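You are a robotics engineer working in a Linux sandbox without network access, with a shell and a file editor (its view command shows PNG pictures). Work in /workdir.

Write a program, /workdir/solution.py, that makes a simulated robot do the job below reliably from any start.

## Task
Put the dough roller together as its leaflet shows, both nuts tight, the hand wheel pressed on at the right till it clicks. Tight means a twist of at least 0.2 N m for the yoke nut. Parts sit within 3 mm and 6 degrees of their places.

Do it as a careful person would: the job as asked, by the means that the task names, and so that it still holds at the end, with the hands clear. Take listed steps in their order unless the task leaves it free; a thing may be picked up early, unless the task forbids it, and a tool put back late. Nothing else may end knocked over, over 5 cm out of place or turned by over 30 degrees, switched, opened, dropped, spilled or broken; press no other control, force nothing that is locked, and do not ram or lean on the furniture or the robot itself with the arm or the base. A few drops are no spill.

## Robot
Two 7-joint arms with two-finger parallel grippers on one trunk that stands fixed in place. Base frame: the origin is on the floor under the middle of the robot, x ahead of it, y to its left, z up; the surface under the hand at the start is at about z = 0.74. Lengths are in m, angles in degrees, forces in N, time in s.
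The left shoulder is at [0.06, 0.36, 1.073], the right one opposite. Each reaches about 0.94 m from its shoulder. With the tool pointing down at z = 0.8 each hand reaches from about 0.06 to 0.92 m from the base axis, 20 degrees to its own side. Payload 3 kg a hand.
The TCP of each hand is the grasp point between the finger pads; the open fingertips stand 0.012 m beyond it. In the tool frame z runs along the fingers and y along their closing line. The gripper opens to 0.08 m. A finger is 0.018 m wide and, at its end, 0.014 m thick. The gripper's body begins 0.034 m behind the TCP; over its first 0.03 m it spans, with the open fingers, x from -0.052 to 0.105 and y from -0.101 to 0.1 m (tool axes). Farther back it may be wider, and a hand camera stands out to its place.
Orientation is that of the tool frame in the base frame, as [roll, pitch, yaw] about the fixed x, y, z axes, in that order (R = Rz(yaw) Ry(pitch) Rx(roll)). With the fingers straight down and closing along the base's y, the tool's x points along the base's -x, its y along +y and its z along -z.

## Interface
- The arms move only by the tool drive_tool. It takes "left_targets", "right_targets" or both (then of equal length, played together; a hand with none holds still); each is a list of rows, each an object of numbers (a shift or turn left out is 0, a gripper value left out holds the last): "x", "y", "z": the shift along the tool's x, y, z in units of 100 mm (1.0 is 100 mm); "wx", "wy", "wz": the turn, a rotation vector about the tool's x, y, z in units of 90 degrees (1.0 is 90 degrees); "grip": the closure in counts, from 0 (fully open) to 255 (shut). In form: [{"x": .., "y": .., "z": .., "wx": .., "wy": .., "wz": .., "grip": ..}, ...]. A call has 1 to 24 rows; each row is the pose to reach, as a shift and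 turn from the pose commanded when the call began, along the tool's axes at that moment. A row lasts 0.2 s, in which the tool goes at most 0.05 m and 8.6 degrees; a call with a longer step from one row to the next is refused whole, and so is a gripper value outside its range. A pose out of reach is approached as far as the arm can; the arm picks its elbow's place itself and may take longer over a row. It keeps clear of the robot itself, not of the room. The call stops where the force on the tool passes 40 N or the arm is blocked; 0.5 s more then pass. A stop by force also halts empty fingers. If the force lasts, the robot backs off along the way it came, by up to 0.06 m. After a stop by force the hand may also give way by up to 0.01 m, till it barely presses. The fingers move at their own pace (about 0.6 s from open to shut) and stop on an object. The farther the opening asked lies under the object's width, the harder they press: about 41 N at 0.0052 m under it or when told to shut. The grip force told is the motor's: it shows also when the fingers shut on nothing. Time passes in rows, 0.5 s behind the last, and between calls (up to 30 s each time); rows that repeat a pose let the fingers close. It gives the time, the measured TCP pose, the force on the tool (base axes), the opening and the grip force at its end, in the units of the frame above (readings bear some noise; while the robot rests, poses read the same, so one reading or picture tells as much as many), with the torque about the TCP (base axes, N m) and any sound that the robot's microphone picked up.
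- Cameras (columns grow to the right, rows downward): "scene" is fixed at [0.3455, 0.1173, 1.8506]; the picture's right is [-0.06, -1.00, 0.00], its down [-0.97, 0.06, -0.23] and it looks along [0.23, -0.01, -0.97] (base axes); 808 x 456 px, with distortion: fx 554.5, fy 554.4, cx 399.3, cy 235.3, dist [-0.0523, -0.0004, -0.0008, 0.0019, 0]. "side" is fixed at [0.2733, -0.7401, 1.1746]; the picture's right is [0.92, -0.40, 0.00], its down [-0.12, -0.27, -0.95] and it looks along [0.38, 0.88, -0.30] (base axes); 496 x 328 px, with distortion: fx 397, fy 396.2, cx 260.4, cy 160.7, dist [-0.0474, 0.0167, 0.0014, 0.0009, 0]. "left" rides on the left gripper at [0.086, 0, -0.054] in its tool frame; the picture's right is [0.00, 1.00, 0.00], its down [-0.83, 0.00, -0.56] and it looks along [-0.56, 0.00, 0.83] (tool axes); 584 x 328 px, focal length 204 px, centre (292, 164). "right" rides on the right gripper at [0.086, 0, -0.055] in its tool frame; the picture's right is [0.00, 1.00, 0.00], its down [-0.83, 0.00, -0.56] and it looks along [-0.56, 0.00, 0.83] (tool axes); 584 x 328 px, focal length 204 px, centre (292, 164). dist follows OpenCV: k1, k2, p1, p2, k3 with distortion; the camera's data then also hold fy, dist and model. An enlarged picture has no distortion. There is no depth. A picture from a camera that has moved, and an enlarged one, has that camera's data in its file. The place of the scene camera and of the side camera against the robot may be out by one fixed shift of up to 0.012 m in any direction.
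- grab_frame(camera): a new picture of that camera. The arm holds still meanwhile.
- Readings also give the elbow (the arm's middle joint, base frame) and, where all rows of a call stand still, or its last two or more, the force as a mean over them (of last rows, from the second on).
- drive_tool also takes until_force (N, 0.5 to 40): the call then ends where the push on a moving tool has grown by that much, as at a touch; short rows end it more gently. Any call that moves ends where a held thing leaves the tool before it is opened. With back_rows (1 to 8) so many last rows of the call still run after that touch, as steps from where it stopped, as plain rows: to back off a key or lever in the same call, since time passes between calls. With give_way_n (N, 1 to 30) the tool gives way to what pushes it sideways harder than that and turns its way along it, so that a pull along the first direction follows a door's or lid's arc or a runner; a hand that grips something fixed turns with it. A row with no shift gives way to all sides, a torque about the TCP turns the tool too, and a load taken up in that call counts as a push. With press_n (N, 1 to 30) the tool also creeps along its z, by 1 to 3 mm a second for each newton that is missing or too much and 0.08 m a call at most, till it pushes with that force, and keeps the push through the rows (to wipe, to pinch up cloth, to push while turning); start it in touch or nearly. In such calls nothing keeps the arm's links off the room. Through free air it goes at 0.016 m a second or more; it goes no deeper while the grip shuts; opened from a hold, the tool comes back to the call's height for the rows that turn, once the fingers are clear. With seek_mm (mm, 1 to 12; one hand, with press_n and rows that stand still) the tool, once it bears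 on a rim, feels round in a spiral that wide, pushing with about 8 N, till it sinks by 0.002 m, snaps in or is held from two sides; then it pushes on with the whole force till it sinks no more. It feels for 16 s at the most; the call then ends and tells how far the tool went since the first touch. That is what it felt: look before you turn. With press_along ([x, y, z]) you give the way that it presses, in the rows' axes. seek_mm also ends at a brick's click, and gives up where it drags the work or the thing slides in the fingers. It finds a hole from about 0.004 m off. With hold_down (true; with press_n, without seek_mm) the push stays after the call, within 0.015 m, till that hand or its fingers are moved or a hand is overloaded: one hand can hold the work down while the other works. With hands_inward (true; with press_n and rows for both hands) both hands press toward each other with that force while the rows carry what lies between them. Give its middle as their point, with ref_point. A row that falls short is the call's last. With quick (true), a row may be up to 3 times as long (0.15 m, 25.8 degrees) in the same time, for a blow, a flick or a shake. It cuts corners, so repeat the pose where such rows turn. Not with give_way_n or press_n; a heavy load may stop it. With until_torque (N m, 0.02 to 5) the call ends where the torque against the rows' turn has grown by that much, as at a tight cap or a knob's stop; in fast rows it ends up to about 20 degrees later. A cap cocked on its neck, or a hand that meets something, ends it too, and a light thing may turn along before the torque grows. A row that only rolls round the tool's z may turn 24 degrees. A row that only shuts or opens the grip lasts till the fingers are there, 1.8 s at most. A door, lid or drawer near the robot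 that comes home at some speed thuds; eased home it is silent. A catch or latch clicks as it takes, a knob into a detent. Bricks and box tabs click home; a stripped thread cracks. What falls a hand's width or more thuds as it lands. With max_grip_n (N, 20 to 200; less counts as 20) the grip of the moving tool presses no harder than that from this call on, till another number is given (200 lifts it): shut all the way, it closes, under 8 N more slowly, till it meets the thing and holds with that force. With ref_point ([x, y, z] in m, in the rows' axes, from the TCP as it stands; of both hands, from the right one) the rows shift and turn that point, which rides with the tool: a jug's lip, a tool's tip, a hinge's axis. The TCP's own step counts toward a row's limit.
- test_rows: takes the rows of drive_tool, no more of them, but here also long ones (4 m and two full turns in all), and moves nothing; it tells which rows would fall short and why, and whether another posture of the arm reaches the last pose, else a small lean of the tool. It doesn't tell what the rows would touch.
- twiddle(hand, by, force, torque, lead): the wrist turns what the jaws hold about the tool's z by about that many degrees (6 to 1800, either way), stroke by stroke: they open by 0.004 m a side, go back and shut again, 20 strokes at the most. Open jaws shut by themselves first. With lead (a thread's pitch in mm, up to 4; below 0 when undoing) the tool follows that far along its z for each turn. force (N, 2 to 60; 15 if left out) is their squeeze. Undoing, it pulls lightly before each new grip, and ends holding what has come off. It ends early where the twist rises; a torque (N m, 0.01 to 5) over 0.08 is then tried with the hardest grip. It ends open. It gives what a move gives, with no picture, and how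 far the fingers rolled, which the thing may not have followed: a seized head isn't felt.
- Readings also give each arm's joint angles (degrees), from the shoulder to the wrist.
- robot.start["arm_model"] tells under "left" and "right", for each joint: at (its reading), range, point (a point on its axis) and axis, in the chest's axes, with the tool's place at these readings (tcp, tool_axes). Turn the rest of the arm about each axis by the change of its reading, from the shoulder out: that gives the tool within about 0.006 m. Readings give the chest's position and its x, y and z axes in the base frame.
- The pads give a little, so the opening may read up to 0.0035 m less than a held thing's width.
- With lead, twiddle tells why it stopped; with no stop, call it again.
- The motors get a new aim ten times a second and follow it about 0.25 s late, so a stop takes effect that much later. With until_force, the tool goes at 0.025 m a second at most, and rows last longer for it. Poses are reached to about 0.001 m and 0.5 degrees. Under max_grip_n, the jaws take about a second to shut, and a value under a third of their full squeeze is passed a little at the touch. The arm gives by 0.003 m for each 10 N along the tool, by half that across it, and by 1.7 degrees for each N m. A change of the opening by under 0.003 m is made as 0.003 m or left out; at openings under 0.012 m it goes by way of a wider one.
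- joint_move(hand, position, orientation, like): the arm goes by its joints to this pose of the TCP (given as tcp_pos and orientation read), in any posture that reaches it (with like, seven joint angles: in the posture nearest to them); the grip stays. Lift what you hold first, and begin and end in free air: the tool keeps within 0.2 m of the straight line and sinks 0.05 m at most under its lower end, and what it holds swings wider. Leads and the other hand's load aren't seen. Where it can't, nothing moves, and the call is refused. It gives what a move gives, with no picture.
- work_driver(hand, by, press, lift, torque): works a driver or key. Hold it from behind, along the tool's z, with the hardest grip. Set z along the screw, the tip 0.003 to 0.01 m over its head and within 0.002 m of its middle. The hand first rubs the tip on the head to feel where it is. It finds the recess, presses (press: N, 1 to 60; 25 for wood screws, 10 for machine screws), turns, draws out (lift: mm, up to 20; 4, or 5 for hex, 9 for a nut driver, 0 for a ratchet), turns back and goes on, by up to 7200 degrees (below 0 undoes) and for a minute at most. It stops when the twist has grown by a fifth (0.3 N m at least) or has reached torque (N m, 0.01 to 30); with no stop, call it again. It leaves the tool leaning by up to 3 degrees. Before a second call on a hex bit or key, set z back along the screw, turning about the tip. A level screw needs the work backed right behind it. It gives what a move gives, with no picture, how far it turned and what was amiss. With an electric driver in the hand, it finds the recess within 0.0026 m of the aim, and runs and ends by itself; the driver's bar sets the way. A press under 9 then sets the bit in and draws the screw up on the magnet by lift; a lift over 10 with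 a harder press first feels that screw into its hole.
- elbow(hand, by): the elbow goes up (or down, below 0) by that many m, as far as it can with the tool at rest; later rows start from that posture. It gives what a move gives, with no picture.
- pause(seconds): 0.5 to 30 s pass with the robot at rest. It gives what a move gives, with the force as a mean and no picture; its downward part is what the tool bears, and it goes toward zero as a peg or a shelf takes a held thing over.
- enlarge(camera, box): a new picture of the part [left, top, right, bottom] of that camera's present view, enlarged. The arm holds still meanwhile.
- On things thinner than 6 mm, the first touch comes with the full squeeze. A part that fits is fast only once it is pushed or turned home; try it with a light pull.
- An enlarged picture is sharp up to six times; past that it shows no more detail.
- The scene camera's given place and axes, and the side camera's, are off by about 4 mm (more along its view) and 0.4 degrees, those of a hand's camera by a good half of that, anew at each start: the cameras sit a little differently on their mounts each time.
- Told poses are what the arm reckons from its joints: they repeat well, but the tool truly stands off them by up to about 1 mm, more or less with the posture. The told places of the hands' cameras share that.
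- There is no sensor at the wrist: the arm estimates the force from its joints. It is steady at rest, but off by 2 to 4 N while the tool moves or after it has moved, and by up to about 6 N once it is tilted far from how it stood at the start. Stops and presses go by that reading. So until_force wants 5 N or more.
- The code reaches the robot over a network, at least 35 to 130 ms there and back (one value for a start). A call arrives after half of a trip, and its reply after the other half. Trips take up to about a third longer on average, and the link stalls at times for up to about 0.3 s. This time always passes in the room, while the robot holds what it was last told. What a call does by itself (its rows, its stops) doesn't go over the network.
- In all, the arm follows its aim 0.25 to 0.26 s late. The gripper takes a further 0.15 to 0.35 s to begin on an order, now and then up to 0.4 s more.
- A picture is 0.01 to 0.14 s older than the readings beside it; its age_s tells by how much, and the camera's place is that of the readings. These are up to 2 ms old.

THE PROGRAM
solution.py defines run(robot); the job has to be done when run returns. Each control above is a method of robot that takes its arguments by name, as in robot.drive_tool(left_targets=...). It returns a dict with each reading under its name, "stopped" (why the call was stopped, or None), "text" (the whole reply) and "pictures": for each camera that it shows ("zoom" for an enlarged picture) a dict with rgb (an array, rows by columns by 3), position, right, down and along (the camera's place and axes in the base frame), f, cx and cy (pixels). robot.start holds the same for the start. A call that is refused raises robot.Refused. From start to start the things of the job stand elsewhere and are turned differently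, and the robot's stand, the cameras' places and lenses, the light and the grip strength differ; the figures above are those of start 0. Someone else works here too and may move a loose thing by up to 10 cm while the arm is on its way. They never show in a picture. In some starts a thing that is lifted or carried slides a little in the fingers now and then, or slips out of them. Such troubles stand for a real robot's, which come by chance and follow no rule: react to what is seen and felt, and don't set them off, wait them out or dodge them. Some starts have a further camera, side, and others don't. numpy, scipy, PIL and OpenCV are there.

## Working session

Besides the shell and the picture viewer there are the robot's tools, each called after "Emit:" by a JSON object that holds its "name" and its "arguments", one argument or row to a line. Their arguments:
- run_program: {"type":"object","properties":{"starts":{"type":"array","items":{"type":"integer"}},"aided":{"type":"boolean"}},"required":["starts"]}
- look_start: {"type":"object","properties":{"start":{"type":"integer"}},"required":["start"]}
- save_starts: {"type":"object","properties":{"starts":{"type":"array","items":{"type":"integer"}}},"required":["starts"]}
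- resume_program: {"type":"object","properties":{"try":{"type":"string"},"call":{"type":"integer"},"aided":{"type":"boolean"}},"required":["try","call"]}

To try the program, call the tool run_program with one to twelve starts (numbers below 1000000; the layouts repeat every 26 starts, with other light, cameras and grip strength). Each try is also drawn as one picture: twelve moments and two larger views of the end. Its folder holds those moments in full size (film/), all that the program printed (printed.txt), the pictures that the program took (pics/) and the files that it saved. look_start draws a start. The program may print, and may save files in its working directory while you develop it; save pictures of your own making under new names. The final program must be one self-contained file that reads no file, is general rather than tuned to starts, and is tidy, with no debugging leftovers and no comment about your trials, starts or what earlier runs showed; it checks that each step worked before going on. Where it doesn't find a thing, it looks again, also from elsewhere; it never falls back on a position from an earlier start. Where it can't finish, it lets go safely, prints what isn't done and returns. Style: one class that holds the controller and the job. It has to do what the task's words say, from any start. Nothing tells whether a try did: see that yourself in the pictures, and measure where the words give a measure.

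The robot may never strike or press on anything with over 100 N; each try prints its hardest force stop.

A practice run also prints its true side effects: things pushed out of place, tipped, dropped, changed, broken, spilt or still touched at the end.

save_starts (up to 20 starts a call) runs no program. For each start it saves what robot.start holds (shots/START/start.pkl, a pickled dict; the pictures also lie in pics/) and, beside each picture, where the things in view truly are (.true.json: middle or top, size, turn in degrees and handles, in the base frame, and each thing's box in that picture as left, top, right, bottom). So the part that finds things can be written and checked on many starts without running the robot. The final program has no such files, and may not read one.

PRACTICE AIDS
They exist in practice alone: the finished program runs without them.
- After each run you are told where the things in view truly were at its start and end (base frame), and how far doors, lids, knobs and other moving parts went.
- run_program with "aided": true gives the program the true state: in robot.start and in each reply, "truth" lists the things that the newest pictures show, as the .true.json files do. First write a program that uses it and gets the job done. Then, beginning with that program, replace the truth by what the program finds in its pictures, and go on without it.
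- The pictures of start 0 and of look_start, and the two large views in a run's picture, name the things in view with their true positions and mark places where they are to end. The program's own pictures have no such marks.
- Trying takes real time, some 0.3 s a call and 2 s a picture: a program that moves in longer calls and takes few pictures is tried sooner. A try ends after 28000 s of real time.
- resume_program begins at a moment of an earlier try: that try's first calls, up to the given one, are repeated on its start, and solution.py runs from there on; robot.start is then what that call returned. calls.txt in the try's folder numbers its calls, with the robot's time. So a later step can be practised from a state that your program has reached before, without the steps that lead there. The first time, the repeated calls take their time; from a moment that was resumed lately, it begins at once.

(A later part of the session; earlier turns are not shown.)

```bash
cd /workdir; cat src/e_space.py src/f1_robot.py
```

```text
# ----------------------------------------------------------------------------------- free space

MAP_SIZE = 1400
MARGINS = (1, 2, 4, 7)
CROWDING = np.array([3.0, 1.0, 0.3, 0.0])
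# Balls that enclose the wrist's joint and the forearm: how far to the right and how far back.
BALL_RADIUS, BALL_GRID = 58, 5
BALLS = np.array([(-15, 0), (20, 0), (55, 0), (90, 0), (80, 70), (45, 140), (0, 210)])


def widened(heights, radius):
    return cv2.dilate(heights, cv2.getStructuringElement(cv2.MORPH_ELLIPSE, (2 * radius + 1,) * 2))


def height_map(middle, level, bodies):
    """Heights on a 1 mm grid, once for each margin that is kept round things.

    `domes` tells, on a coarser grid, how low the middle of one of the wrist's balls may come.
    """
    origin = np.round(middle[:2]) - MAP_SIZE / 2
    heights = np.full((MAP_SIZE, MAP_SIZE), level, np.float32)
    for box in sorted((box for body in bodies for box in solids(*body)), key=lambda box: box[:, 2].max()):
        paint(heights, box[:, :2] - origin, box[:, 2].max())
    maps = [widened(heights, margin) for margin in MARGINS]
    coarse = maps[1][2::BALL_GRID, 2::BALL_GRID]
    domes = [widened(coarse, ring) + np.sqrt(BALL_RADIUS ** 2 - (BALL_GRID * (ring - 0.5)) ** 2) for ring in range(1, 13)]
    return Record(origin=origin, heights=np.reshape(maps, (len(maps), -1)), domes=np.max(domes, axis=0), targets={})


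def clearances(ground, points):
    """For each margin and each point, how far the point is above what stands under it."""
    columns, rows = (np.clip(points[:, k] + (0.5 - ground.origin[k]), 0, MAP_SIZE - 1).astype(int) for k in (0, 1))
    return points[:, 2] - ground.heights.take(rows * MAP_SIZE + columns, axis=1)


def headroom(ground, points):
    return clearances(ground, points).min(1)


def crowding(ground, points, spare=0.0):
    """The cost of having points there, and by how much of `spare` they are best raised."""
    lifts = np.maximum(1.1 - headroom(ground, points), 0)
    costs = np.where(lifts <= spare, CROWDING + lifts / 8, np.inf)
    return costs.min(), lifts[costs.argmin()]


def skin(boxes, spacing):
    """Points all over the faces of boxes."""
    points = []
    for low, high in boxes:
        ticks = [np.linspace(a, b, int(np.ceil((b - a) / spacing)) + 1) for a, b in zip(low, high)]
        grid = np.stack(np.meshgrid(*ticks), -1).reshape(-1, 3)
        points.append(grid[((grid == low) | (grid == high)).any(1)])
    return np.vstack(points)


PALM_SKIN = skin(PALM.boxes + np.array([[-1.0], [1.0]]), 6.5)
FINGER_SKIN = skin(finger_shape(0).boxes[:4], 3.5)
HAND_CORNERS = np.vstack([corners(box) for box in (*PALM.boxes, *finger_shape(20).boxes)])


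def hand_points(*widths):
    fingers = np.vstack([FINGER_SKIN - Y * width / 2 for width in widths])
    return np.vstack([PALM_SKIN, fingers, fingers * (1, -1, 1)])


def lowest(tools):
    """The height of the hand's lowest corner at tool poses."""
    return (tools[..., 2, :3] @ HAND_CORNERS.T).min(-1) + tools[..., 2, 3]


def backed_off(tool, distance):
    """The tool raised as steeply as it can be with something between its fingers."""
    return pose(unit(Z - tool[:3, 1] * tool[2, 1]) * distance) @ tool


def hand_way(tool, width, room):
    """Points that the hand sweeps as it comes to a pose, opened by `room`, and closes."""
    points = hand_points(width, width + room)
    return np.vstack([apply(backed_off(tool, distance), points) for distance in ((0, 25) if abs(tool[2, 1]) > 0.03 else (0,))])


def varied(moves):
    """Pass over moves that are much like an earlier one."""
    passed = []
    for move in islice(moves, 400):
        tool = move.goal @ move.grasp
        if not any(other.arm is move.arm and gap(other.grasp, move.grasp)[1] < 14
                   and np.less(gap(other.goal @ other.grasp, tool), (50, 25)).all() for other in passed):
            passed.append(move)
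            yield move


def thinned(poses, count):
    return [poses[index] for index in np.unique(np.linspace(0, len(poses) - 1, count).round().astype(int))]


def ranked(costs, surcharge, limit=4000):
    """Yield (total, index, details) by rising total; surcharges are worked out only as needed."""
    queue = []
    for index in np.argsort(costs)[:limit]:
        while queue and queue[0][0] <= costs[index]:
            yield heappop(queue)
        extra, details = surcharge(index)
        if np.isfinite(extra):
            heappush(queue, (costs[index] + extra, index, details))
    yield from sorted(queue)


# ----------------------------------------------------------------------------------------- arms

def tool_of(reading, name):
    return pose(np.array(reading[name + "_tcp_pos"]) * 1000,
                Rotation.from_euler("xyz", reading[name + "_orientation"], degrees=True).as_matrix())


def camera_of(start, name):
    """A camera's lens and its pose on what it is mounted on; `trim` corrects that pose."""
    data = start["pictures"][name]
    carrier = SAME if name == "scene" else tool_of(start, name)
    return Record(name=name, mount=inv(carrier) @ view_of(data), trim=SAME, f=data["f"],
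                  centre=np.array([data["cx"], data["cy"]]), barrel=data.get("dist", [0])[0],
                  size=np.array(data["rgb"].shape[1::-1]))


def arm_of(start, name):
    """An arm's camera, its links, its wrist's range, and what it holds by which grasp."""
    model = start["arm_model"][name]
    points = np.array(model["point"]) * 1000
    side = 1 if name == "left" else -1
    hand = np.array(model["tcp"]) * 1000 - points[5]
    drop = hand @ model["tool_axes"][2]
    shoulder = points[0] + np.array(start["chest position"]) * 1000
    perches = [pose(shoulder + Z * 100) @ turn(Z, -side * angle) @ shift(275) @ DOWN for angle in range(-12, 85, 12)]
    return Record(**vars(camera_of(start, name)), shoulder=shoulder, perches=perches, home=perches[0],
                  upper=norm(points[3] - points[0]), fore=norm(points[5] - points[3]), drop=drop,
                  crank=np.sqrt(hand @ hand - drop ** 2), twists=np.sort(side * np.array(model["range"][6])),
                  aim=tool_of(start, name), holds=None, grasp=None, width=0.0)


def shade(arm, tool, eye, points):
    """The share of the points that an arm with its tool upright hides from the eye."""
    wrist = tool[:3, 3] + Z * 260
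    limbs = np.array([wrist - Z * 200, wrist - Z * 100, wrist, (wrist + arm.shoulder + Z * 330) / 2])
    return (norm(np.cross(limbs[:, None] - eye, unit(points - eye)), axis=2) < 115).any(0).mean()


def posture(arm, tools):
    """How the arm stands at tool poses with its elbow up, and where the balls of its wrist are."""
    along = tools[..., :3, 2]
    hub = tools[..., :3, 3] - arm.drop * along - arm.shoulder
    forearm = unit(hub)
    for _ in range(4):
        outward = unit(forearm - along * dot(forearm, along)[..., None])
        wrist = hub - arm.crank * outward
        stretch = np.sqrt(dot(wrist, wrist))[..., None]
        way = wrist / stretch
        near = (arm.upper ** 2 - arm.fore ** 2 + stretch ** 2) / (2 * stretch)
        elbow = near * way + np.sqrt(np.maximum(arm.upper ** 2 - near ** 2, 0)) * unit(Z - way * way[..., 2:])
        forearm = unit(wrist - elbow)
    twist = np.degrees(np.arctan2(dot(outward, tools[..., :3, 1]), -dot(outward, tools[..., :3, 0])))
    middle = arm.twists.mean()
    balls = (wrist + arm.shoulder)[..., None, :] + BALLS @ np.stack([np.cross(along, outward), -forearm], -2)
    return Record(stretch=stretch[..., 0], bend=np.degrees(np.arccos(dot(forearm, along))),
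                  twist=middle + wrap(-twist - middle), balls=balls)


def wrist_room(ground, balls):
    """How far wrist and forearm are above what stands under them."""
    cells = (np.clip(balls[..., :2] - ground.origin, 0, MAP_SIZE - 1) / BALL_GRID).astype(int)
    return (balls[..., 2] - ground.domes[cells[..., 1], cells[..., 0]]).min(-1)


def strain(arm, tools, ground):
    """How awkward tool poses are for an arm; infinite where it cannot take them."""
    stance = posture(arm, tools)
    stretch, room = stance.stretch, wrist_room(ground, stance.balls)
    spare = np.minimum(stance.twist - arm.twists[0], arm.twists[1] - stance.twist)
    cost = (np.maximum(stretch - 660, 0) ** 2 / 800 + np.maximum(270 - stretch, 0) / 25 + np.maximum(45 - spare, 0) / 15
            + np.maximum(35 - stance.bend, 0) / 10 + np.maximum(20 - room, 0) / 6 + (1 + tools[..., 2, 2]) * 4)
    reached = (stretch > 190) & (stretch < arm.upper + arm.fore - 9) & (spare > 8) & (stance.bend > 12)
    return np.where(reached & (room > 2) & (tools[..., 2, 2] < -0.4), cost, np.inf)


def yaw_and_lean(tool):
    """Split the tool's attitude into a turn about the vertical and a lean in the turned axes."""
    lean = unit(np.cross(-Z, tool[:3, 2])) * np.degrees(np.arccos(np.clip(-tool[2, 2], -1, 1)))
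    yaw = heading(-(turn(lean, -1.0) @ tool)[:2, 0])
    return yaw, turn(Z, -yaw)[:3, :3] @ lean


def sweep(arm, start, goal):
    """Poses from over the start to over the goal, round the shoulder and the wrist's stop."""
    (yaw0, lean0), (yaw1, lean1) = yaw_and_lean(start), yaw_and_lean(goal)
    swing = wrap(heading(goal[:3, 3] - arm.shoulder) - heading(start[:3, 3] - arm.shoulder))
    expected = swing + posture(arm, goal).twist - posture(arm, start).twist
    yaw1 = yaw0 + expected + wrap(yaw1 - yaw0 - expected)
    first, last = start[:3, 3], goal[:3, 3]
    radii = [norm((end - arm.shoulder)[:2]) for end in (first, last)]
    count = int(max(norm(last - first) / 30, abs(yaw1 - yaw0) / 7.5, norm(lean1 - lean0) / 6)) + 1
    poses = []
    for share in np.linspace(0, 1, count + 1):
        place = first + share * (last - first)
        out = (place - arm.shoulder)[:2]
        place[:2] += out * max(0, min(340, np.interp(share, (0, 1), radii)) / norm(out) - 1)
        attitude = turn(Z, yaw0 + share * (yaw1 - yaw0)) @ turn(lean0 + share * (lean1 - lean0), 1.0) @ DOWN
        poses.append(pose(place, attitude[:3, :3]))
    return poses


def route(arm, start, goal, ground, points, height=20):
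    """A way to the goal on which the points (tool frame) stay this high over everything."""
    poses = sweep(arm, start, goal)
    rooms = np.minimum([headroom(ground, apply(tool, points))[-1] for tool in poses],
                       wrist_room(ground, posture(arm, np.array(poses)).balls))
    lifts = maximum_filter1d(np.maximum(height - rooms, 0), 3)
    lifts = np.minimum(np.maximum.accumulate(lifts), np.maximum.accumulate(lifts[::-1])[::-1])
    return [*(shift(z=lift) @ tool for lift, tool in zip(lifts, poses)), goal]


def in_steps(start, poses, stride, swivel=8.0):
    """Fill in poses so that no step is longer than a row may be."""
    steps = []
    for goal in poses:
        move = step_of(inv(start) @ goal)
        count = int(np.ceil(max(norm(move[:3]) / stride, norm(move[3:]) / swivel) - 1e-3))
        steps += [start @ motion(move * (k + 1) / count) for k in range(count)]
        start = goal
    return steps


def rows_for(start, poses):
    """Rows for the robot's controls; turns carry on past half a revolution."""
    rows, last = [], np.zeros(3)
    for goal in poses:
        step = step_of(inv(start) @ goal)
        last = min((step[3:] + unit(step[3:]) * more for more in (0, -360, 360)), key=lambda way: norm(way - last))
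        rows.append(dict(zip(("x", "y", "z", "wx", "wy", "wz"), map(float, (*step[:3] / 100, *last / 90)))))
    return rows


# -------------------------------------------------------------------------------------- the job

TABLE_Z, HOVER, RELEASE, SEATED = 740, 70, 5, 2.2
OFFSETS = np.array([(0, 0), (0, 0)] + [(radius * np.cos(angle), radius * np.sin(angle)) for radius in (0.8, 1.6)
                                       for angle in np.radians((0, 180, 90, 270))])


class DoughRollerJob:
    """Drives the robot, keeps track of where everything is, and works through the leaflet."""

    def __init__(self, robot):
        self.robot = robot
        self.reading = robot.start
        self.arms = [arm_of(robot.start, name) for name in ("left", "right")]
        self.scene = camera_of(robot.start, "scene")
        self.board = pose(on_level(picture_of(robot.start["pictures"]["scene"]), self.scene.centre, TABLE_Z + BOARD_SIZE[2]))
        self.frame, self.leaflet = self.board, (LEAFLET_ZONE, self.board)
        self.field = np.vstack([arc((0, 0, 0), 2, radius, spacing=40)[:, :3] for radius in (60, 150, 250)])
        self.parts, self.mirages, self.setbacks, self.sounds = [], [], [], ""

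    # -- readings and motion

    def call(self, control, **arguments):
        reply = getattr(self.robot, control)(**arguments)
        if "left_tcp_pos" in reply:
            self.reading = reply
        self.sounds += str(reply.get("heard", ""))
        return reply

    def tool(self, arm):
        return tool_of(self.reading, arm.name)

    def width(self, arm):
        return self.reading[arm.name + "_width"] * 1000

    def force(self, arm):
        return np.array(self.reading[arm.name + "_wrist_force"])

    def drive(self, arm, poses, stride=45, settle=True, **options):
        """Move the tool through poses; False if it was stopped.

        Rows count from the commanded pose, which is tracked here. The joints stick a little, so
        small misses correct that reckoning only in part, and not at all while the tool pushes.
        """
        steps = in_steps(arm.aim, poses, stride)
        while steps:
            batch, steps = steps[:20], steps[20:]
            reply = self.call("drive_tool", **{arm.name + "_targets": rows_for(arm.aim, batch)}, **options)
            if reply["stopped"]:
                arm.aim = self.tool(arm)
                return False
            miss = step_of(inv(batch[-1]) @ self.tool(arm)) * settle
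            arm.aim = batch[-1] @ motion(miss * np.clip(max(norm(miss[:3]), 2 * norm(miss[3:])) - 0.8, 0.25, 1))
            steps = in_steps(arm.aim, steps, 49, 8.5)
        return True

    def feel(self, arm, goal, stride=4, force=9):
        """Move straight to a pose, but only till the tool touches something; give the mm left."""
        self.drive(arm, [goal], stride, until_force=force)
        return gap(self.tool(arm), goal)[0]

    def grip(self, arm, opening):
        counts = int(np.clip(round(255 * (1 - opening / 80)), 0, 255))
        self.call("drive_tool", **{arm.name + "_targets": [{"grip": counts}]})

    def in_reach(self, arm, poses):
        rows = rows_for(arm.aim, thinned(poses, 24))
        return "fall short" not in self.call("test_rows", **{arm.name + "_targets": rows})["text"]

    def loose(self):
        return [item for item in self.parts if item.seat is None and all(item is not arm.holds for arm in self.arms)]

    def bodies(self, *without):
        """The frame and the parts that are not held, as shapes with poses."""
        without = [*without, *(arm.holds for arm in self.arms)]
        return [(FRAME.shape, self.frame)] + [
            (item.kind.shape, item.where if item.seat is None else self.frame @ item.seat)
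            for item in self.parts if all(item is not other for other in without)]

    def sight_blocks(self, *without):
        return [(CHOCKS, self.board), *self.bodies(*without)]

    def ground(self, *without):
        fixed = [(BOARD.shape, self.board), self.leaflet]
        return height_map(self.board[:3, 3], self.board[2, 3] - BOARD_SIZE[2], fixed + self.bodies(*without))

    def carried(self, arm):
        """Points on the hand and on what it holds, in the tool frame."""
        points = hand_points(self.width(arm))
        if arm.holds:
            points = np.vstack([points, apply(inv(arm.grasp), skin([arm.holds.kind.shape.bounds], 6.5))])
        return points

    def make_way(self, arm):
        """Send the other arm home."""
        for other in self.arms:
            if other is not arm and gap(self.tool(other), other.home)[0] > 30:
                self.drive(other, route(other, self.tool(other), other.home, self.ground(), self.carried(other)))

    def travel(self, arm, goal, opening=None):
        """Take the tool over everything to a pose in free air; False if it cannot get there."""
        self.make_way(arm)
        points = np.vstack([self.carried(arm), hand_points(self.width(arm) if opening is None else opening)])
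        way = route(arm, self.tool(arm), goal, self.ground(), points)
        if not self.in_reach(arm, way):
            return False
        if opening is not None and self.drive(arm, way[:1]):
            self.grip(arm, opening)
        return self.drive(arm, way) and gap(self.tool(arm), goal)[0] < 8

    # -- pictures

    def picture(self, camera, point=None, radius=None):
        """A picture from the scene camera or from a hand's, enlarged round a point if one is given."""
        carrier = SAME if camera is self.scene else self.tool(camera)
        pixel = half = camera.size / 2
        if point is not None:
            local = apply(inv(carrier @ camera.mount @ camera.trim), point)
            slant = local[:2] / max(local[2], 1)
            half = np.clip(camera.f * radius / max(local[2], 1), camera.size / 12, half)
            pixel = np.clip(camera.centre + camera.f * slant * (1 + camera.barrel * slant @ slant), half, camera.size - half)
        box = [int(value) for value in np.round([*(pixel - half), *(pixel + half)])]
        data = self.call("enlarge", camera=camera.name, box=box)["pictures"]["zoom"]
        fingers = [] if camera is self.scene else [(finger_shape(self.width(camera)), carrier), (HOUSING, carrier)]
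        return picture_of(data, camera.trim, fingers)

    def clear_view(self):
        """Perch the hands where they hide least of the board from the scene camera."""
        points = apply(self.board, self.field)
        for arm in sorted(self.arms, key=lambda arm: -gap(self.tool(arm), arm.home)[0]):
            hiding = [shade(arm, tool, self.scene.mount[:3, 3], points) for tool in arm.perches]
            perch = arm.perches[np.argmin(hiding + 0.004 * np.arange(len(hiding)))]
            if gap(self.tool(arm), perch)[0] > 30:
                self.drive(arm, route(arm, self.tool(arm), perch, self.ground(), self.carried(arm)))

    def viewpoints(self, point, distance):
        """Bring one hand's camera after another to bear on a point, each time from a new side."""
        attitudes = np.array([turn(Z, yaw) @ turn(Y, lean) @ DOWN for yaw in range(0, 360, 15) for lean in (-12, 0, 14)])
        cameras = attitudes @ self.arms[0].mount
        tools = np.array([pose(point - camera[:3, 2] * distance - camera[:3, 3]) for camera in cameras]) @ attitudes
        ground, points = self.ground(), hand_points(80)
        blocked = [0 if headroom(ground, apply(tool, points))[-1] > 25 else np.inf for tool in tools]
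        costs = np.array([strain(arm, tools, ground) + blocked + (np.inf if arm.holds else 0) for arm in self.arms])
        while np.isfinite(costs.min()):
            side, index = np.unravel_index(costs.argmin(), costs.shape)
            likeness = np.exp(-(norm(cameras[:, :3, 2] - cameras[index, :3, 2], axis=1) / 0.5) ** 2)
            costs = np.where(likeness > 0.85, np.inf, costs + 8 * likeness + (np.arange(2) != side)[:, None] * 4)
            if self.travel(self.arms[side], tools[index]):
                yield self.arms[side]

    def outlooks(self, point, distance=300):
        """Cameras that see a point: first the scene camera, then the hands' from some sides."""
        self.clear_view()
        return chain([self.scene], islice(self.viewpoints(point, distance), 3))
```

```bash
cd /workdir; cat src/f2_find.py src/f3_plan.py
```

```text
    # -- finding things

    def calibrate(self, arm):
        """Find how a hand's camera sits on its mount, from the finger pads in its picture."""
        for backdrop in (None, *arm.perches[::3]):
            if backdrop is not None:
                self.travel(arm, backdrop)
            tool, pads = self.tool(arm), kind("pads", pad_shape(self.width(arm)))
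            picture = self.picture(arm, tool[:3, 3], 60)
            told, picture.fingers, sightings = picture.view, (), []
            for offset in product((-4, 0, 4), (-4, 0, 4), (-8, -4, 0, 4, 8)):
                picture.view = told @ shift(*offset)
                fit([picture], pads.shape, tool, np.zeros((6, 6)), (), (4, 2, 1, 0.5), (4, 4, 6, 0, 0, 0.3))
                sightings.append(Record(**vars(sighting([picture], pads, tool)), view=picture.view))
            best = max(sightings, key=lambda seen: seen.evidence)
            if best.share > (0.5 if backdrop is None else 0.35):
                arm.trim = inv(tool @ arm.mount) @ best.view
                return
        raise RuntimeError(f"the {arm.name} hand's camera does not show the fingers")

    def find_board(self):
        """The board's known size also tells how far off the scene camera is."""
        middle = self.board[:3, 3]
        for camera in self.outlooks(middle, 460):
            picture = self.picture(camera)
            told = picture.view
            guess = scan(picture, BOARD.shape, [self.board @ turn(Z, yaw) for yaw in range(-200, 20, 2)], 300, 6)[0][1]
            where = fit([picture], BOARD.shape, guess, np.diag((20, 20, 0, 0, 0, 3)), (), (20, 10, 5, 3),
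                        np.multiply((0, 0, 12, 0.4, 0.4, 0), camera is self.scene))
            if sighting([picture], BOARD, where).share > 0.35:
                camera.trim = camera.trim @ inv(told) @ picture.view
                self.board = self.frame = where @ turn(Z, 0 if where[:2, 1] @ where[:2, 3] > 0 else 180)
                self.field = list(product(range(-420, 421, 60), range(-180, 221, 50), [0]))
                self.leaflet = LEAFLET_ZONE, self.board @ shift(0, BOARD_SIZE[1] / 2 + 5, -BOARD_SIZE[2])
                return
        raise RuntimeError("the board with the parts was not found")

    def find_leaflet(self):
        """The leaflet is only in the way; while it is not found, the hands keep off all its ground."""
        guesses = [self.leaflet[1] @ shift(y=30) @ turn(Z, yaw) for yaw in range(-12, 13)]
        board = [(BOARD.shape, self.board)]
        for camera in self.outlooks(apply(self.board, (0, 130, 50))):
            picture = self.picture(camera, apply(self.board, (0, 260, 100)), 320)
            matches = scan(picture, LEAFLET.shape, guesses, 110, 3, board)
            seen = refit([picture], LEAFLET, distinct(matches, 3, 15, 4), (10, 0, 0, 2), board, (8, 4, 3))
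            if seen.share > 0.2 and (inv(self.leaflet[1]) @ seen.where)[1, 3] > -5:
                self.leaflet = leaflet_shape(8), seen.where
                return

    def find_frame(self):
        """Find the frame where it was, or else anywhere on the board."""
        for camera in self.outlooks(self.frame[:3, 3]):
            picture = self.picture(camera, self.frame[:3, 3], 260)
            guesses = [self.frame @ turn(Z, yaw) for yaw in range(0, 180, 4)]
            match = scan(picture, FRAME.shape, guesses, 220, 3, [self.leaflet])[0]
            seen = likeliest([self.measure_frame(camera, guess) for guess in distinct([match, (0, self.frame)], 2, 15, 4)])
            if seen.share > 0.3:
                self.frame = seen.where
                return
        raise RuntimeError("the frame was not found")

    def measure_frame(self, camera, guess):
        """Fit the frame, with what is already on it, near a guessed pose."""
        picture = self.picture(camera, apply(guess, (0, 0, 60)), 150)
        slack = (4, 0 if camera is self.scene else 2, 0, 3)
        sightings = []
        for flip in HALF_TURN:
            guesses = [guess @ flip @ turn(Z, yaw) for yaw in range(-4, 5, 2)]
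            rough = scan(picture, FRAME.shape, guesses, 25, 1.5)[0][1]
            seated = [(item.kind.shape, rough @ item.seat) for item in self.parts if item.seat is not None]
            sightings.append(refit([picture], FRAME, [rough], slack, seated, (4, 2, 1, 0.8)))
        fitted = any(item.seat is not None for item in self.parts)
        return min(sightings, key=lambda seen: gap(seen.where, self.frame)[1]) if fitted else likeliest(sightings)

    def align_scene(self):
        """Correct the scene camera by where a hand's camera sees the frame."""
        for arm in islice(self.viewpoints(apply(self.frame, (0, 0, 65)), 270), 4):
            before, close = self.frame, self.measure_frame(arm, self.frame)
            self.find_frame()
            if close.share > 0.4 and np.less(gap(before, self.frame), (2, 1)).all() and gap(before, close.where)[1] < 3:
                change = close.where @ inv(self.frame)
                self.scene.trim = inv(self.scene.mount) @ change @ self.scene.mount @ self.scene.trim
                self.frame, self.board = close.where, change @ self.board
                self.leaflet = self.leaflet[0], change @ self.leaflet[1]
                return
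        raise RuntimeError("no hand's camera could see the frame")

    def level_at(self, place):
        """The height of what a part lying there rests on."""
        if (abs(apply(inv(self.frame), place)[:2]) < BASE_CORNER[:2]).all():
            return self.frame[2, 3] + BASE_CORNER[2]
        local = apply(inv(self.board), place)
        if any((abs(local - RACKS[roller.name]) < (20, 8, 8)).all() for roller in (DRIVE, PRESSURE)):
            return self.board[2, 3] + 2
        return self.board[2, 3] - (0 if (abs(local[:2]) < BOARD_SIZE[:2] / 2 + 2).all() else BOARD_SIZE[2])

    def missing(self, what):
        return len(what.seats) - sum(item.kind is what for item in self.parts)

    def leads(self, what, pictures, places, reach):
        """Yield rough poses in which a part of this kind may be, the likeliest first."""
        if what.name in RACKS:
            yield self.board @ pose(RACKS[what.name])
        known = [(TOWERS, self.frame), (CHOCKS, self.board), self.leaflet, *self.bodies()[1:]]
        grain, matches = max(1.5, what.shape.radius / 30), []
        for picture, place in zip(pictures, places):
            if what.shape.radius < 30:
                matches += busy_spots(picture, place + Z * 15, reach, known)
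            else:
                matches += scan(picture, what.shape, lyings(what, place, place[2], grain), reach, grain, known)
        yield from distinct(sorted(matches, key=lambda match: -match[0]), 10, 20, 360)

    def search(self, camera, places, reach):
        """Look round these places for the parts that are missing, the large ones first."""
        pictures = [self.picture(camera, place, reach + 60) for place in places]
        for what in filter(self.missing, BY_SIZE):
            sightings = []
            for rough in self.leads(what, pictures, places, reach):
                picture = self.picture(camera, rough[:3, 3], what.shape.radius + 30)
                seen = recognise(picture, what, rough, self.level_at, self.sight_blocks())
                if convincing(picture, seen) and not self.spoken_for(seen, sightings):
                    sightings.append(seen)
                if sum(seen.share > 0.45 or seen.evidence > 60 for seen in sightings) == self.missing(what):
                    break
            sightings.sort(key=lambda seen: -seen.share)
            self.parts += [part(what, seen.where) for seen in sightings[:self.missing(what)]]

    def spoken_for(self, seen, sightings):
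        """Whether a place is taken by another part, or was found empty from close by."""
        place = seen.where[:3, 3]
        bodies = [*self.bodies()[1:], *((other.kind.shape, other.where) for other in sightings)]
        return (any(touches(body, apply(inv(where), [place]), 3) for body, where in bodies)
                or any(what is seen.kind and norm(place - spot) < 5 for what, spot in self.mirages))

    def find_parts(self):
        """Search the board and the table round it, with the hands' cameras too if need be."""
        places = apply(self.board, list(product(range(-375, 376, 250), (-95, 140), [0])))
        self.clear_view()
        self.search(self.scene, places, 175)
        for place in places:
            if not any(map(self.missing, STEPS)):
                return
            for arm in islice(self.viewpoints(place, 330), 1):
                self.search(arm, [place], 160)

    # -- planning

    def pick_costs(self, grasps, where, ground):
        """For each arm the cost of each grasp on a part lying so, and the openings to come with."""
        tools = where @ grasps.tools
        strains = np.array([strain(arm, tools, ground) for arm in self.arms])
        costs, openings = np.full(len(tools), np.inf), np.zeros(len(tools))
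        for index in np.flatnonzero(np.isfinite(strains).any(0)):
            width = grasps.widths[index]
            for room, penalty in ((16, 0), (10, 0.5), (6, 1.5)):
                if costs[index] > penalty:
                    cost = penalty + crowding(ground, hand_way(tools[index], width, room))[0]
                    costs[index], openings[index] = min((costs[index], openings[index]), (cost, width + room))
        return strains + costs + grasps.costs, openings

    def placings(self, what, grasps, targets, costs, ground):
        """The ways to bring a part to a target, the easiest first; `costs` are by arm and grasp.

        A target holds poses of the part that differ only in place and heading, with their costs.
        """
        table = [np.empty((0, 5))]
        for number, target in enumerate(targets):
            suited = (lowest(target.poses[0] @ grasps.tools) > self.board[2, 3] + 1) & (grasps.fits | (target.seat is None))
            for side, arm in enumerate(self.arms):
                usable = np.flatnonzero(np.isfinite(costs[side]) & suited)
                usable = usable[np.argsort(costs[side, usable])[:max(40, 60000 // len(target.poses))]]
                total = (target.costs[:, None] + costs[side, usable]
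                         + strain(arm, target.poses[:, None] @ grasps.tools[usable], ground))
                spots, columns = np.nonzero(np.isfinite(total))
                table.append(np.c_[total[spots, columns], np.tile((number, side), (len(spots), 1)), spots, usable[columns]])
        table = np.vstack(table)

        def surcharge(row):
            number, side, spot, index = table[row, 1:].astype(int)
            target, grasp, width = targets[number], grasps.tools[index], grasps.widths[index]
            cost, lift = crowding(ground, hand_way(target.poses[spot] @ grasp, width, RELEASE),
                                  0 if target.seat is None else what.fall)
            if np.isfinite(cost) and touches(what.shape, apply(grasp, hand_points(width + 4)), 1.0):
                cost = np.inf
            return cost, Record(arm=self.arms[side], grasps=grasps, index=index, grasp=grasp, width=width,
                                lift=lift, goal=target.poses[spot], seat=target.seat)

        for cost, _, move in ranked(table[:, 0], surcharge):
            move.cost = cost
            yield move

    def moves(self, item, grasps, targets, ground, count):
        """Some different ways to take a part from where it lies to a target, the easiest first."""
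        costs, openings = self.pick_costs(grasps, item.where, ground)
        moves = list(islice(varied(self.placings(item.kind, grasps, targets, costs, ground)), count))
        for move in moves:
            move.item, move.opening = item, openings[move.index]
        return moves

    def seat_targets(self, what):
        taken = [item.seat[:3, 3] for item in self.parts if item.kind is what and item.seat is not None]
        return [Record(poses=np.array([self.frame @ seat @ alike]), costs=np.zeros(1), seat=seat @ alike)
                for seat in what.seats if all(norm(seat[:3, 3] - place) > 10 for place in taken)
                for alike in what.alike]

    def board_targets(self, what, rests, ground, avoid=0, berth=0):
        """Free spots on the board, at a cost that tells how easily the part goes on from there."""
        spots = apply(self.board, [(x, y, 0) for x in range(-340, 341, 40) for y in range(-135, 136, 30)])
        disc = np.vstack([arc((0, 0, 0), 2, share, spacing=0.1)[:, :3] for share in np.linspace(0.1, 1, 10)])
        spots = [spot for spot in spots if norm(spot - avoid) > berth]
        places = np.array([pose(spot) @ turn(Z, yaw) for spot in spots for yaw in range(0, 360, 30)])
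        room = np.repeat([-np.minimum(clearances(ground, spot + disc * 110)[-1] + 30, 0).mean() / 10 for spot in spots], 12)
        free = np.tile(what.grasps.costs, (2, 1))
        finishes = islice(self.placings(what, what.grasps, self.seat_targets(what), free, ground), 150)
        finishes = {(move.arm.name, move.index): move for move in reversed(list(finishes))}.values()
        targets = []
        for rest in rests:
            flat = resting(what.shape, rest, (0, 0), 0)
            footprint = apply(flat, skin([what.shape.bounds + [[-8], [8]]], 9)) * (1, 1, 0)
            fits = np.array([abs(clearances(ground, apply(place, footprint))).max() < 2 for place in places])
            lying = places[fits] @ flat
            onward = [15 + misturn(what, rest) / 6 + norm(lying[:, :3, 3] - self.frame[:3, 3], axis=1) / 200]
            onward += [move.cost + strain(move.arm, lying @ move.grasp, ground) for move in finishes if lowest(flat @ move.grasp) > 1]
            targets += [Record(poses=places[fits] @ resting(what.shape, tilt @ rest, (0, 0), 0), seat=None,
                               costs=np.min(onward, axis=0) + room[fits] + cost) for tilt, cost in what.tilts if fits.any()]
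        return targets

    def drag_targets(self, item, without):
        """Places along a roller's axis to which the way is free."""
        ground = height_map(self.board[:3, 3], self.board[2, 3], self.bodies(item, *without))
        points = np.vstack([arc((x, 0, 0), 0, 19 if abs(x) < 66 else 7, spacing=4)[:, :3] for x in range(-92, 113, 4)])
        points = points[points[:, 2] > -14]
        poses = [item.where @ shift(x) for way in (-1, 1) for x in takewhile(
            lambda x: headroom(ground, apply(item.where @ shift(x), points))[1] > 0, way * np.arange(15, 76, 15))]
        return [Record(poses=np.array([where]), costs=np.zeros(1), seat=None) for where in poses]

    def relay_targets(self, what, rests, ground):
        for rest in rests:
            key = what.name, rest.tobytes()
            if key not in ground.targets:
                ground.targets[key] = self.board_targets(what, [rest], ground)
        return [target for rest in rests for target in ground.targets[what.name, rest.tobytes()]]

    def effort(self, item, ground):
        """How hard it is to get a part to its seat in one move or in two, else how far off it lies."""
        what = item.kind
        for move in self.moves(item, what.grasps, self.seat_targets(what), ground, 1):
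            return move.cost
        targets = self.relay_targets(what, better_rests(item) or what.rests[:1], ground)
        remoteness = min(norm(item.where[:3, 3] - arm.shoulder) for arm in self.arms)
        return 25 + min((move.cost for move in self.moves(item, what.grasps, targets, ground, 1)), default=remoteness / 3)

    def relay_moves(self, item, without=()):
        """Yield moves that leave a part better placed, the surer kinds of move first."""
        what, ground = item.kind, self.ground(item, *without)
        effort, same = self.effort(item, ground), [rest_of(what, item.where)]
        ways = [(what.grasps, better_rests(item)), (what.grasps, same),
                (drag_grasps(what), None) if what.spin is X else (rough_grasps(what, item.where), same)]
        for grasps, rests in ways:
            if rests:
                moves = self.moves(item, grasps, self.relay_targets(what, rests, ground), ground, 6)
            else:
                moves = [move for target in (self.drag_targets(item, without) if rests is None else ())
                         for move in self.moves(item, grasps, [target], ground, 2)]
            for move in moves:
                move.onward = self.effort(part(what, settled(what, move.goal, self.board[2, 3])), ground)
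            moves = [move for move in moves if move.onward < effort - 3]
            yield from sorted(moves, key=lambda move: move.cost + move.onward / 2)

    def seat_moves(self, item, without=()):
        return self.moves(item, item.kind.grasps, self.seat_targets(item.kind), self.ground(item, *without), 8)

    def clearing_moves(self, item):
        """Yield moves that take a loose neighbour away where that frees a part."""
        place = item.where[:3, 3]
        others = [other for other in self.loose() if other is not item and other.kind is not WHEEL]
        others = sorted(others, key=lambda other: norm(other.where[:3, 3] - place) - other.kind.shape.radius)[:4]
        for group in chain(combinations(others, 1), combinations(others[:3], 2)):
            if any(map(self.workable, chain(self.seat_moves(item, group), self.relay_moves(item, group)))):
                other, ground = group[0], self.ground(group[0])
                berth = max(170, norm(other.where[:3, 3] - place) + 50)
                targets = self.board_targets(other.kind, [rest_of(other.kind, other.where)], ground, place, berth)
                for grasps in (other.kind.grasps, rough_grasps(other.kind, other.where)):
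                    yield from self.moves(other, grasps, targets, ground, 3)

    def workable(self, move):
        """Ask the robot whether the arm really gets to the part and on to its goal."""
        arm = move.arm
        pick, place = move.item.where @ move.grasp, shift(z=move.lift) @ move.goal @ move.grasp
        if any(other is arm and np.less(gap(tool, pick), (6, 12)).all() for other, tool in self.setbacks):
            return False
        self.make_way(arm)
        ground, points = self.ground(), hand_points(move.opening)
        there = route(arm, arm.aim, backed_off(pick, HOVER), ground, points)
        onward = route(arm, pick, shift(z=50) @ place, ground, points) if move.grasps.lifts else [pick]
        return self.in_reach(arm, [*thinned(there, 10), pick, *thinned(onward, 12), place])

    def plan(self, items):
        """The next move for one of the parts: to its seat if that is easy, else by way of the board."""
        direct = sorted(chain(*map(self.seat_moves, items)), key=lambda move: move.cost)
        easy = [move for move in direct if move.cost < 12 or move.item.kind is WHEEL]
        moves = chain(easy, *map(self.relay_moves, items), direct[len(easy):], *map(self.clearing_moves, items))
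        return next(filter(self.workable, moves), None)

    def plan_held(self, move, attempt):
        """A new goal for a part in the hand: its seat once more, then the board, or else where it came from."""
        arm, item, what, ground = move.arm, move.item, move.item.kind, self.ground()
        grasps = grasp_set([(arm.grasp, arm.width + 0.7, 0, True)])
        costs = np.array([[0 if other is arm else np.inf] for other in self.arms])
        again = move.seat is not None and (attempt == 0 or what is WHEEL)
        spots = self.board_targets(what, what.rests, ground)
        for spot in spots:
            spot.poses = shift(z=2) @ spot.poses
        moves = chain(self.placings(what, grasps, self.seat_targets(what) if again else [], costs, ground),
                      islice(varied(self.placings(what, grasps, spots, costs, ground)), attempt, None))
        changes = next(moves, Record(goal=item.where, seat=None))
        return Record(**{**vars(move), **vars(changes)})
```

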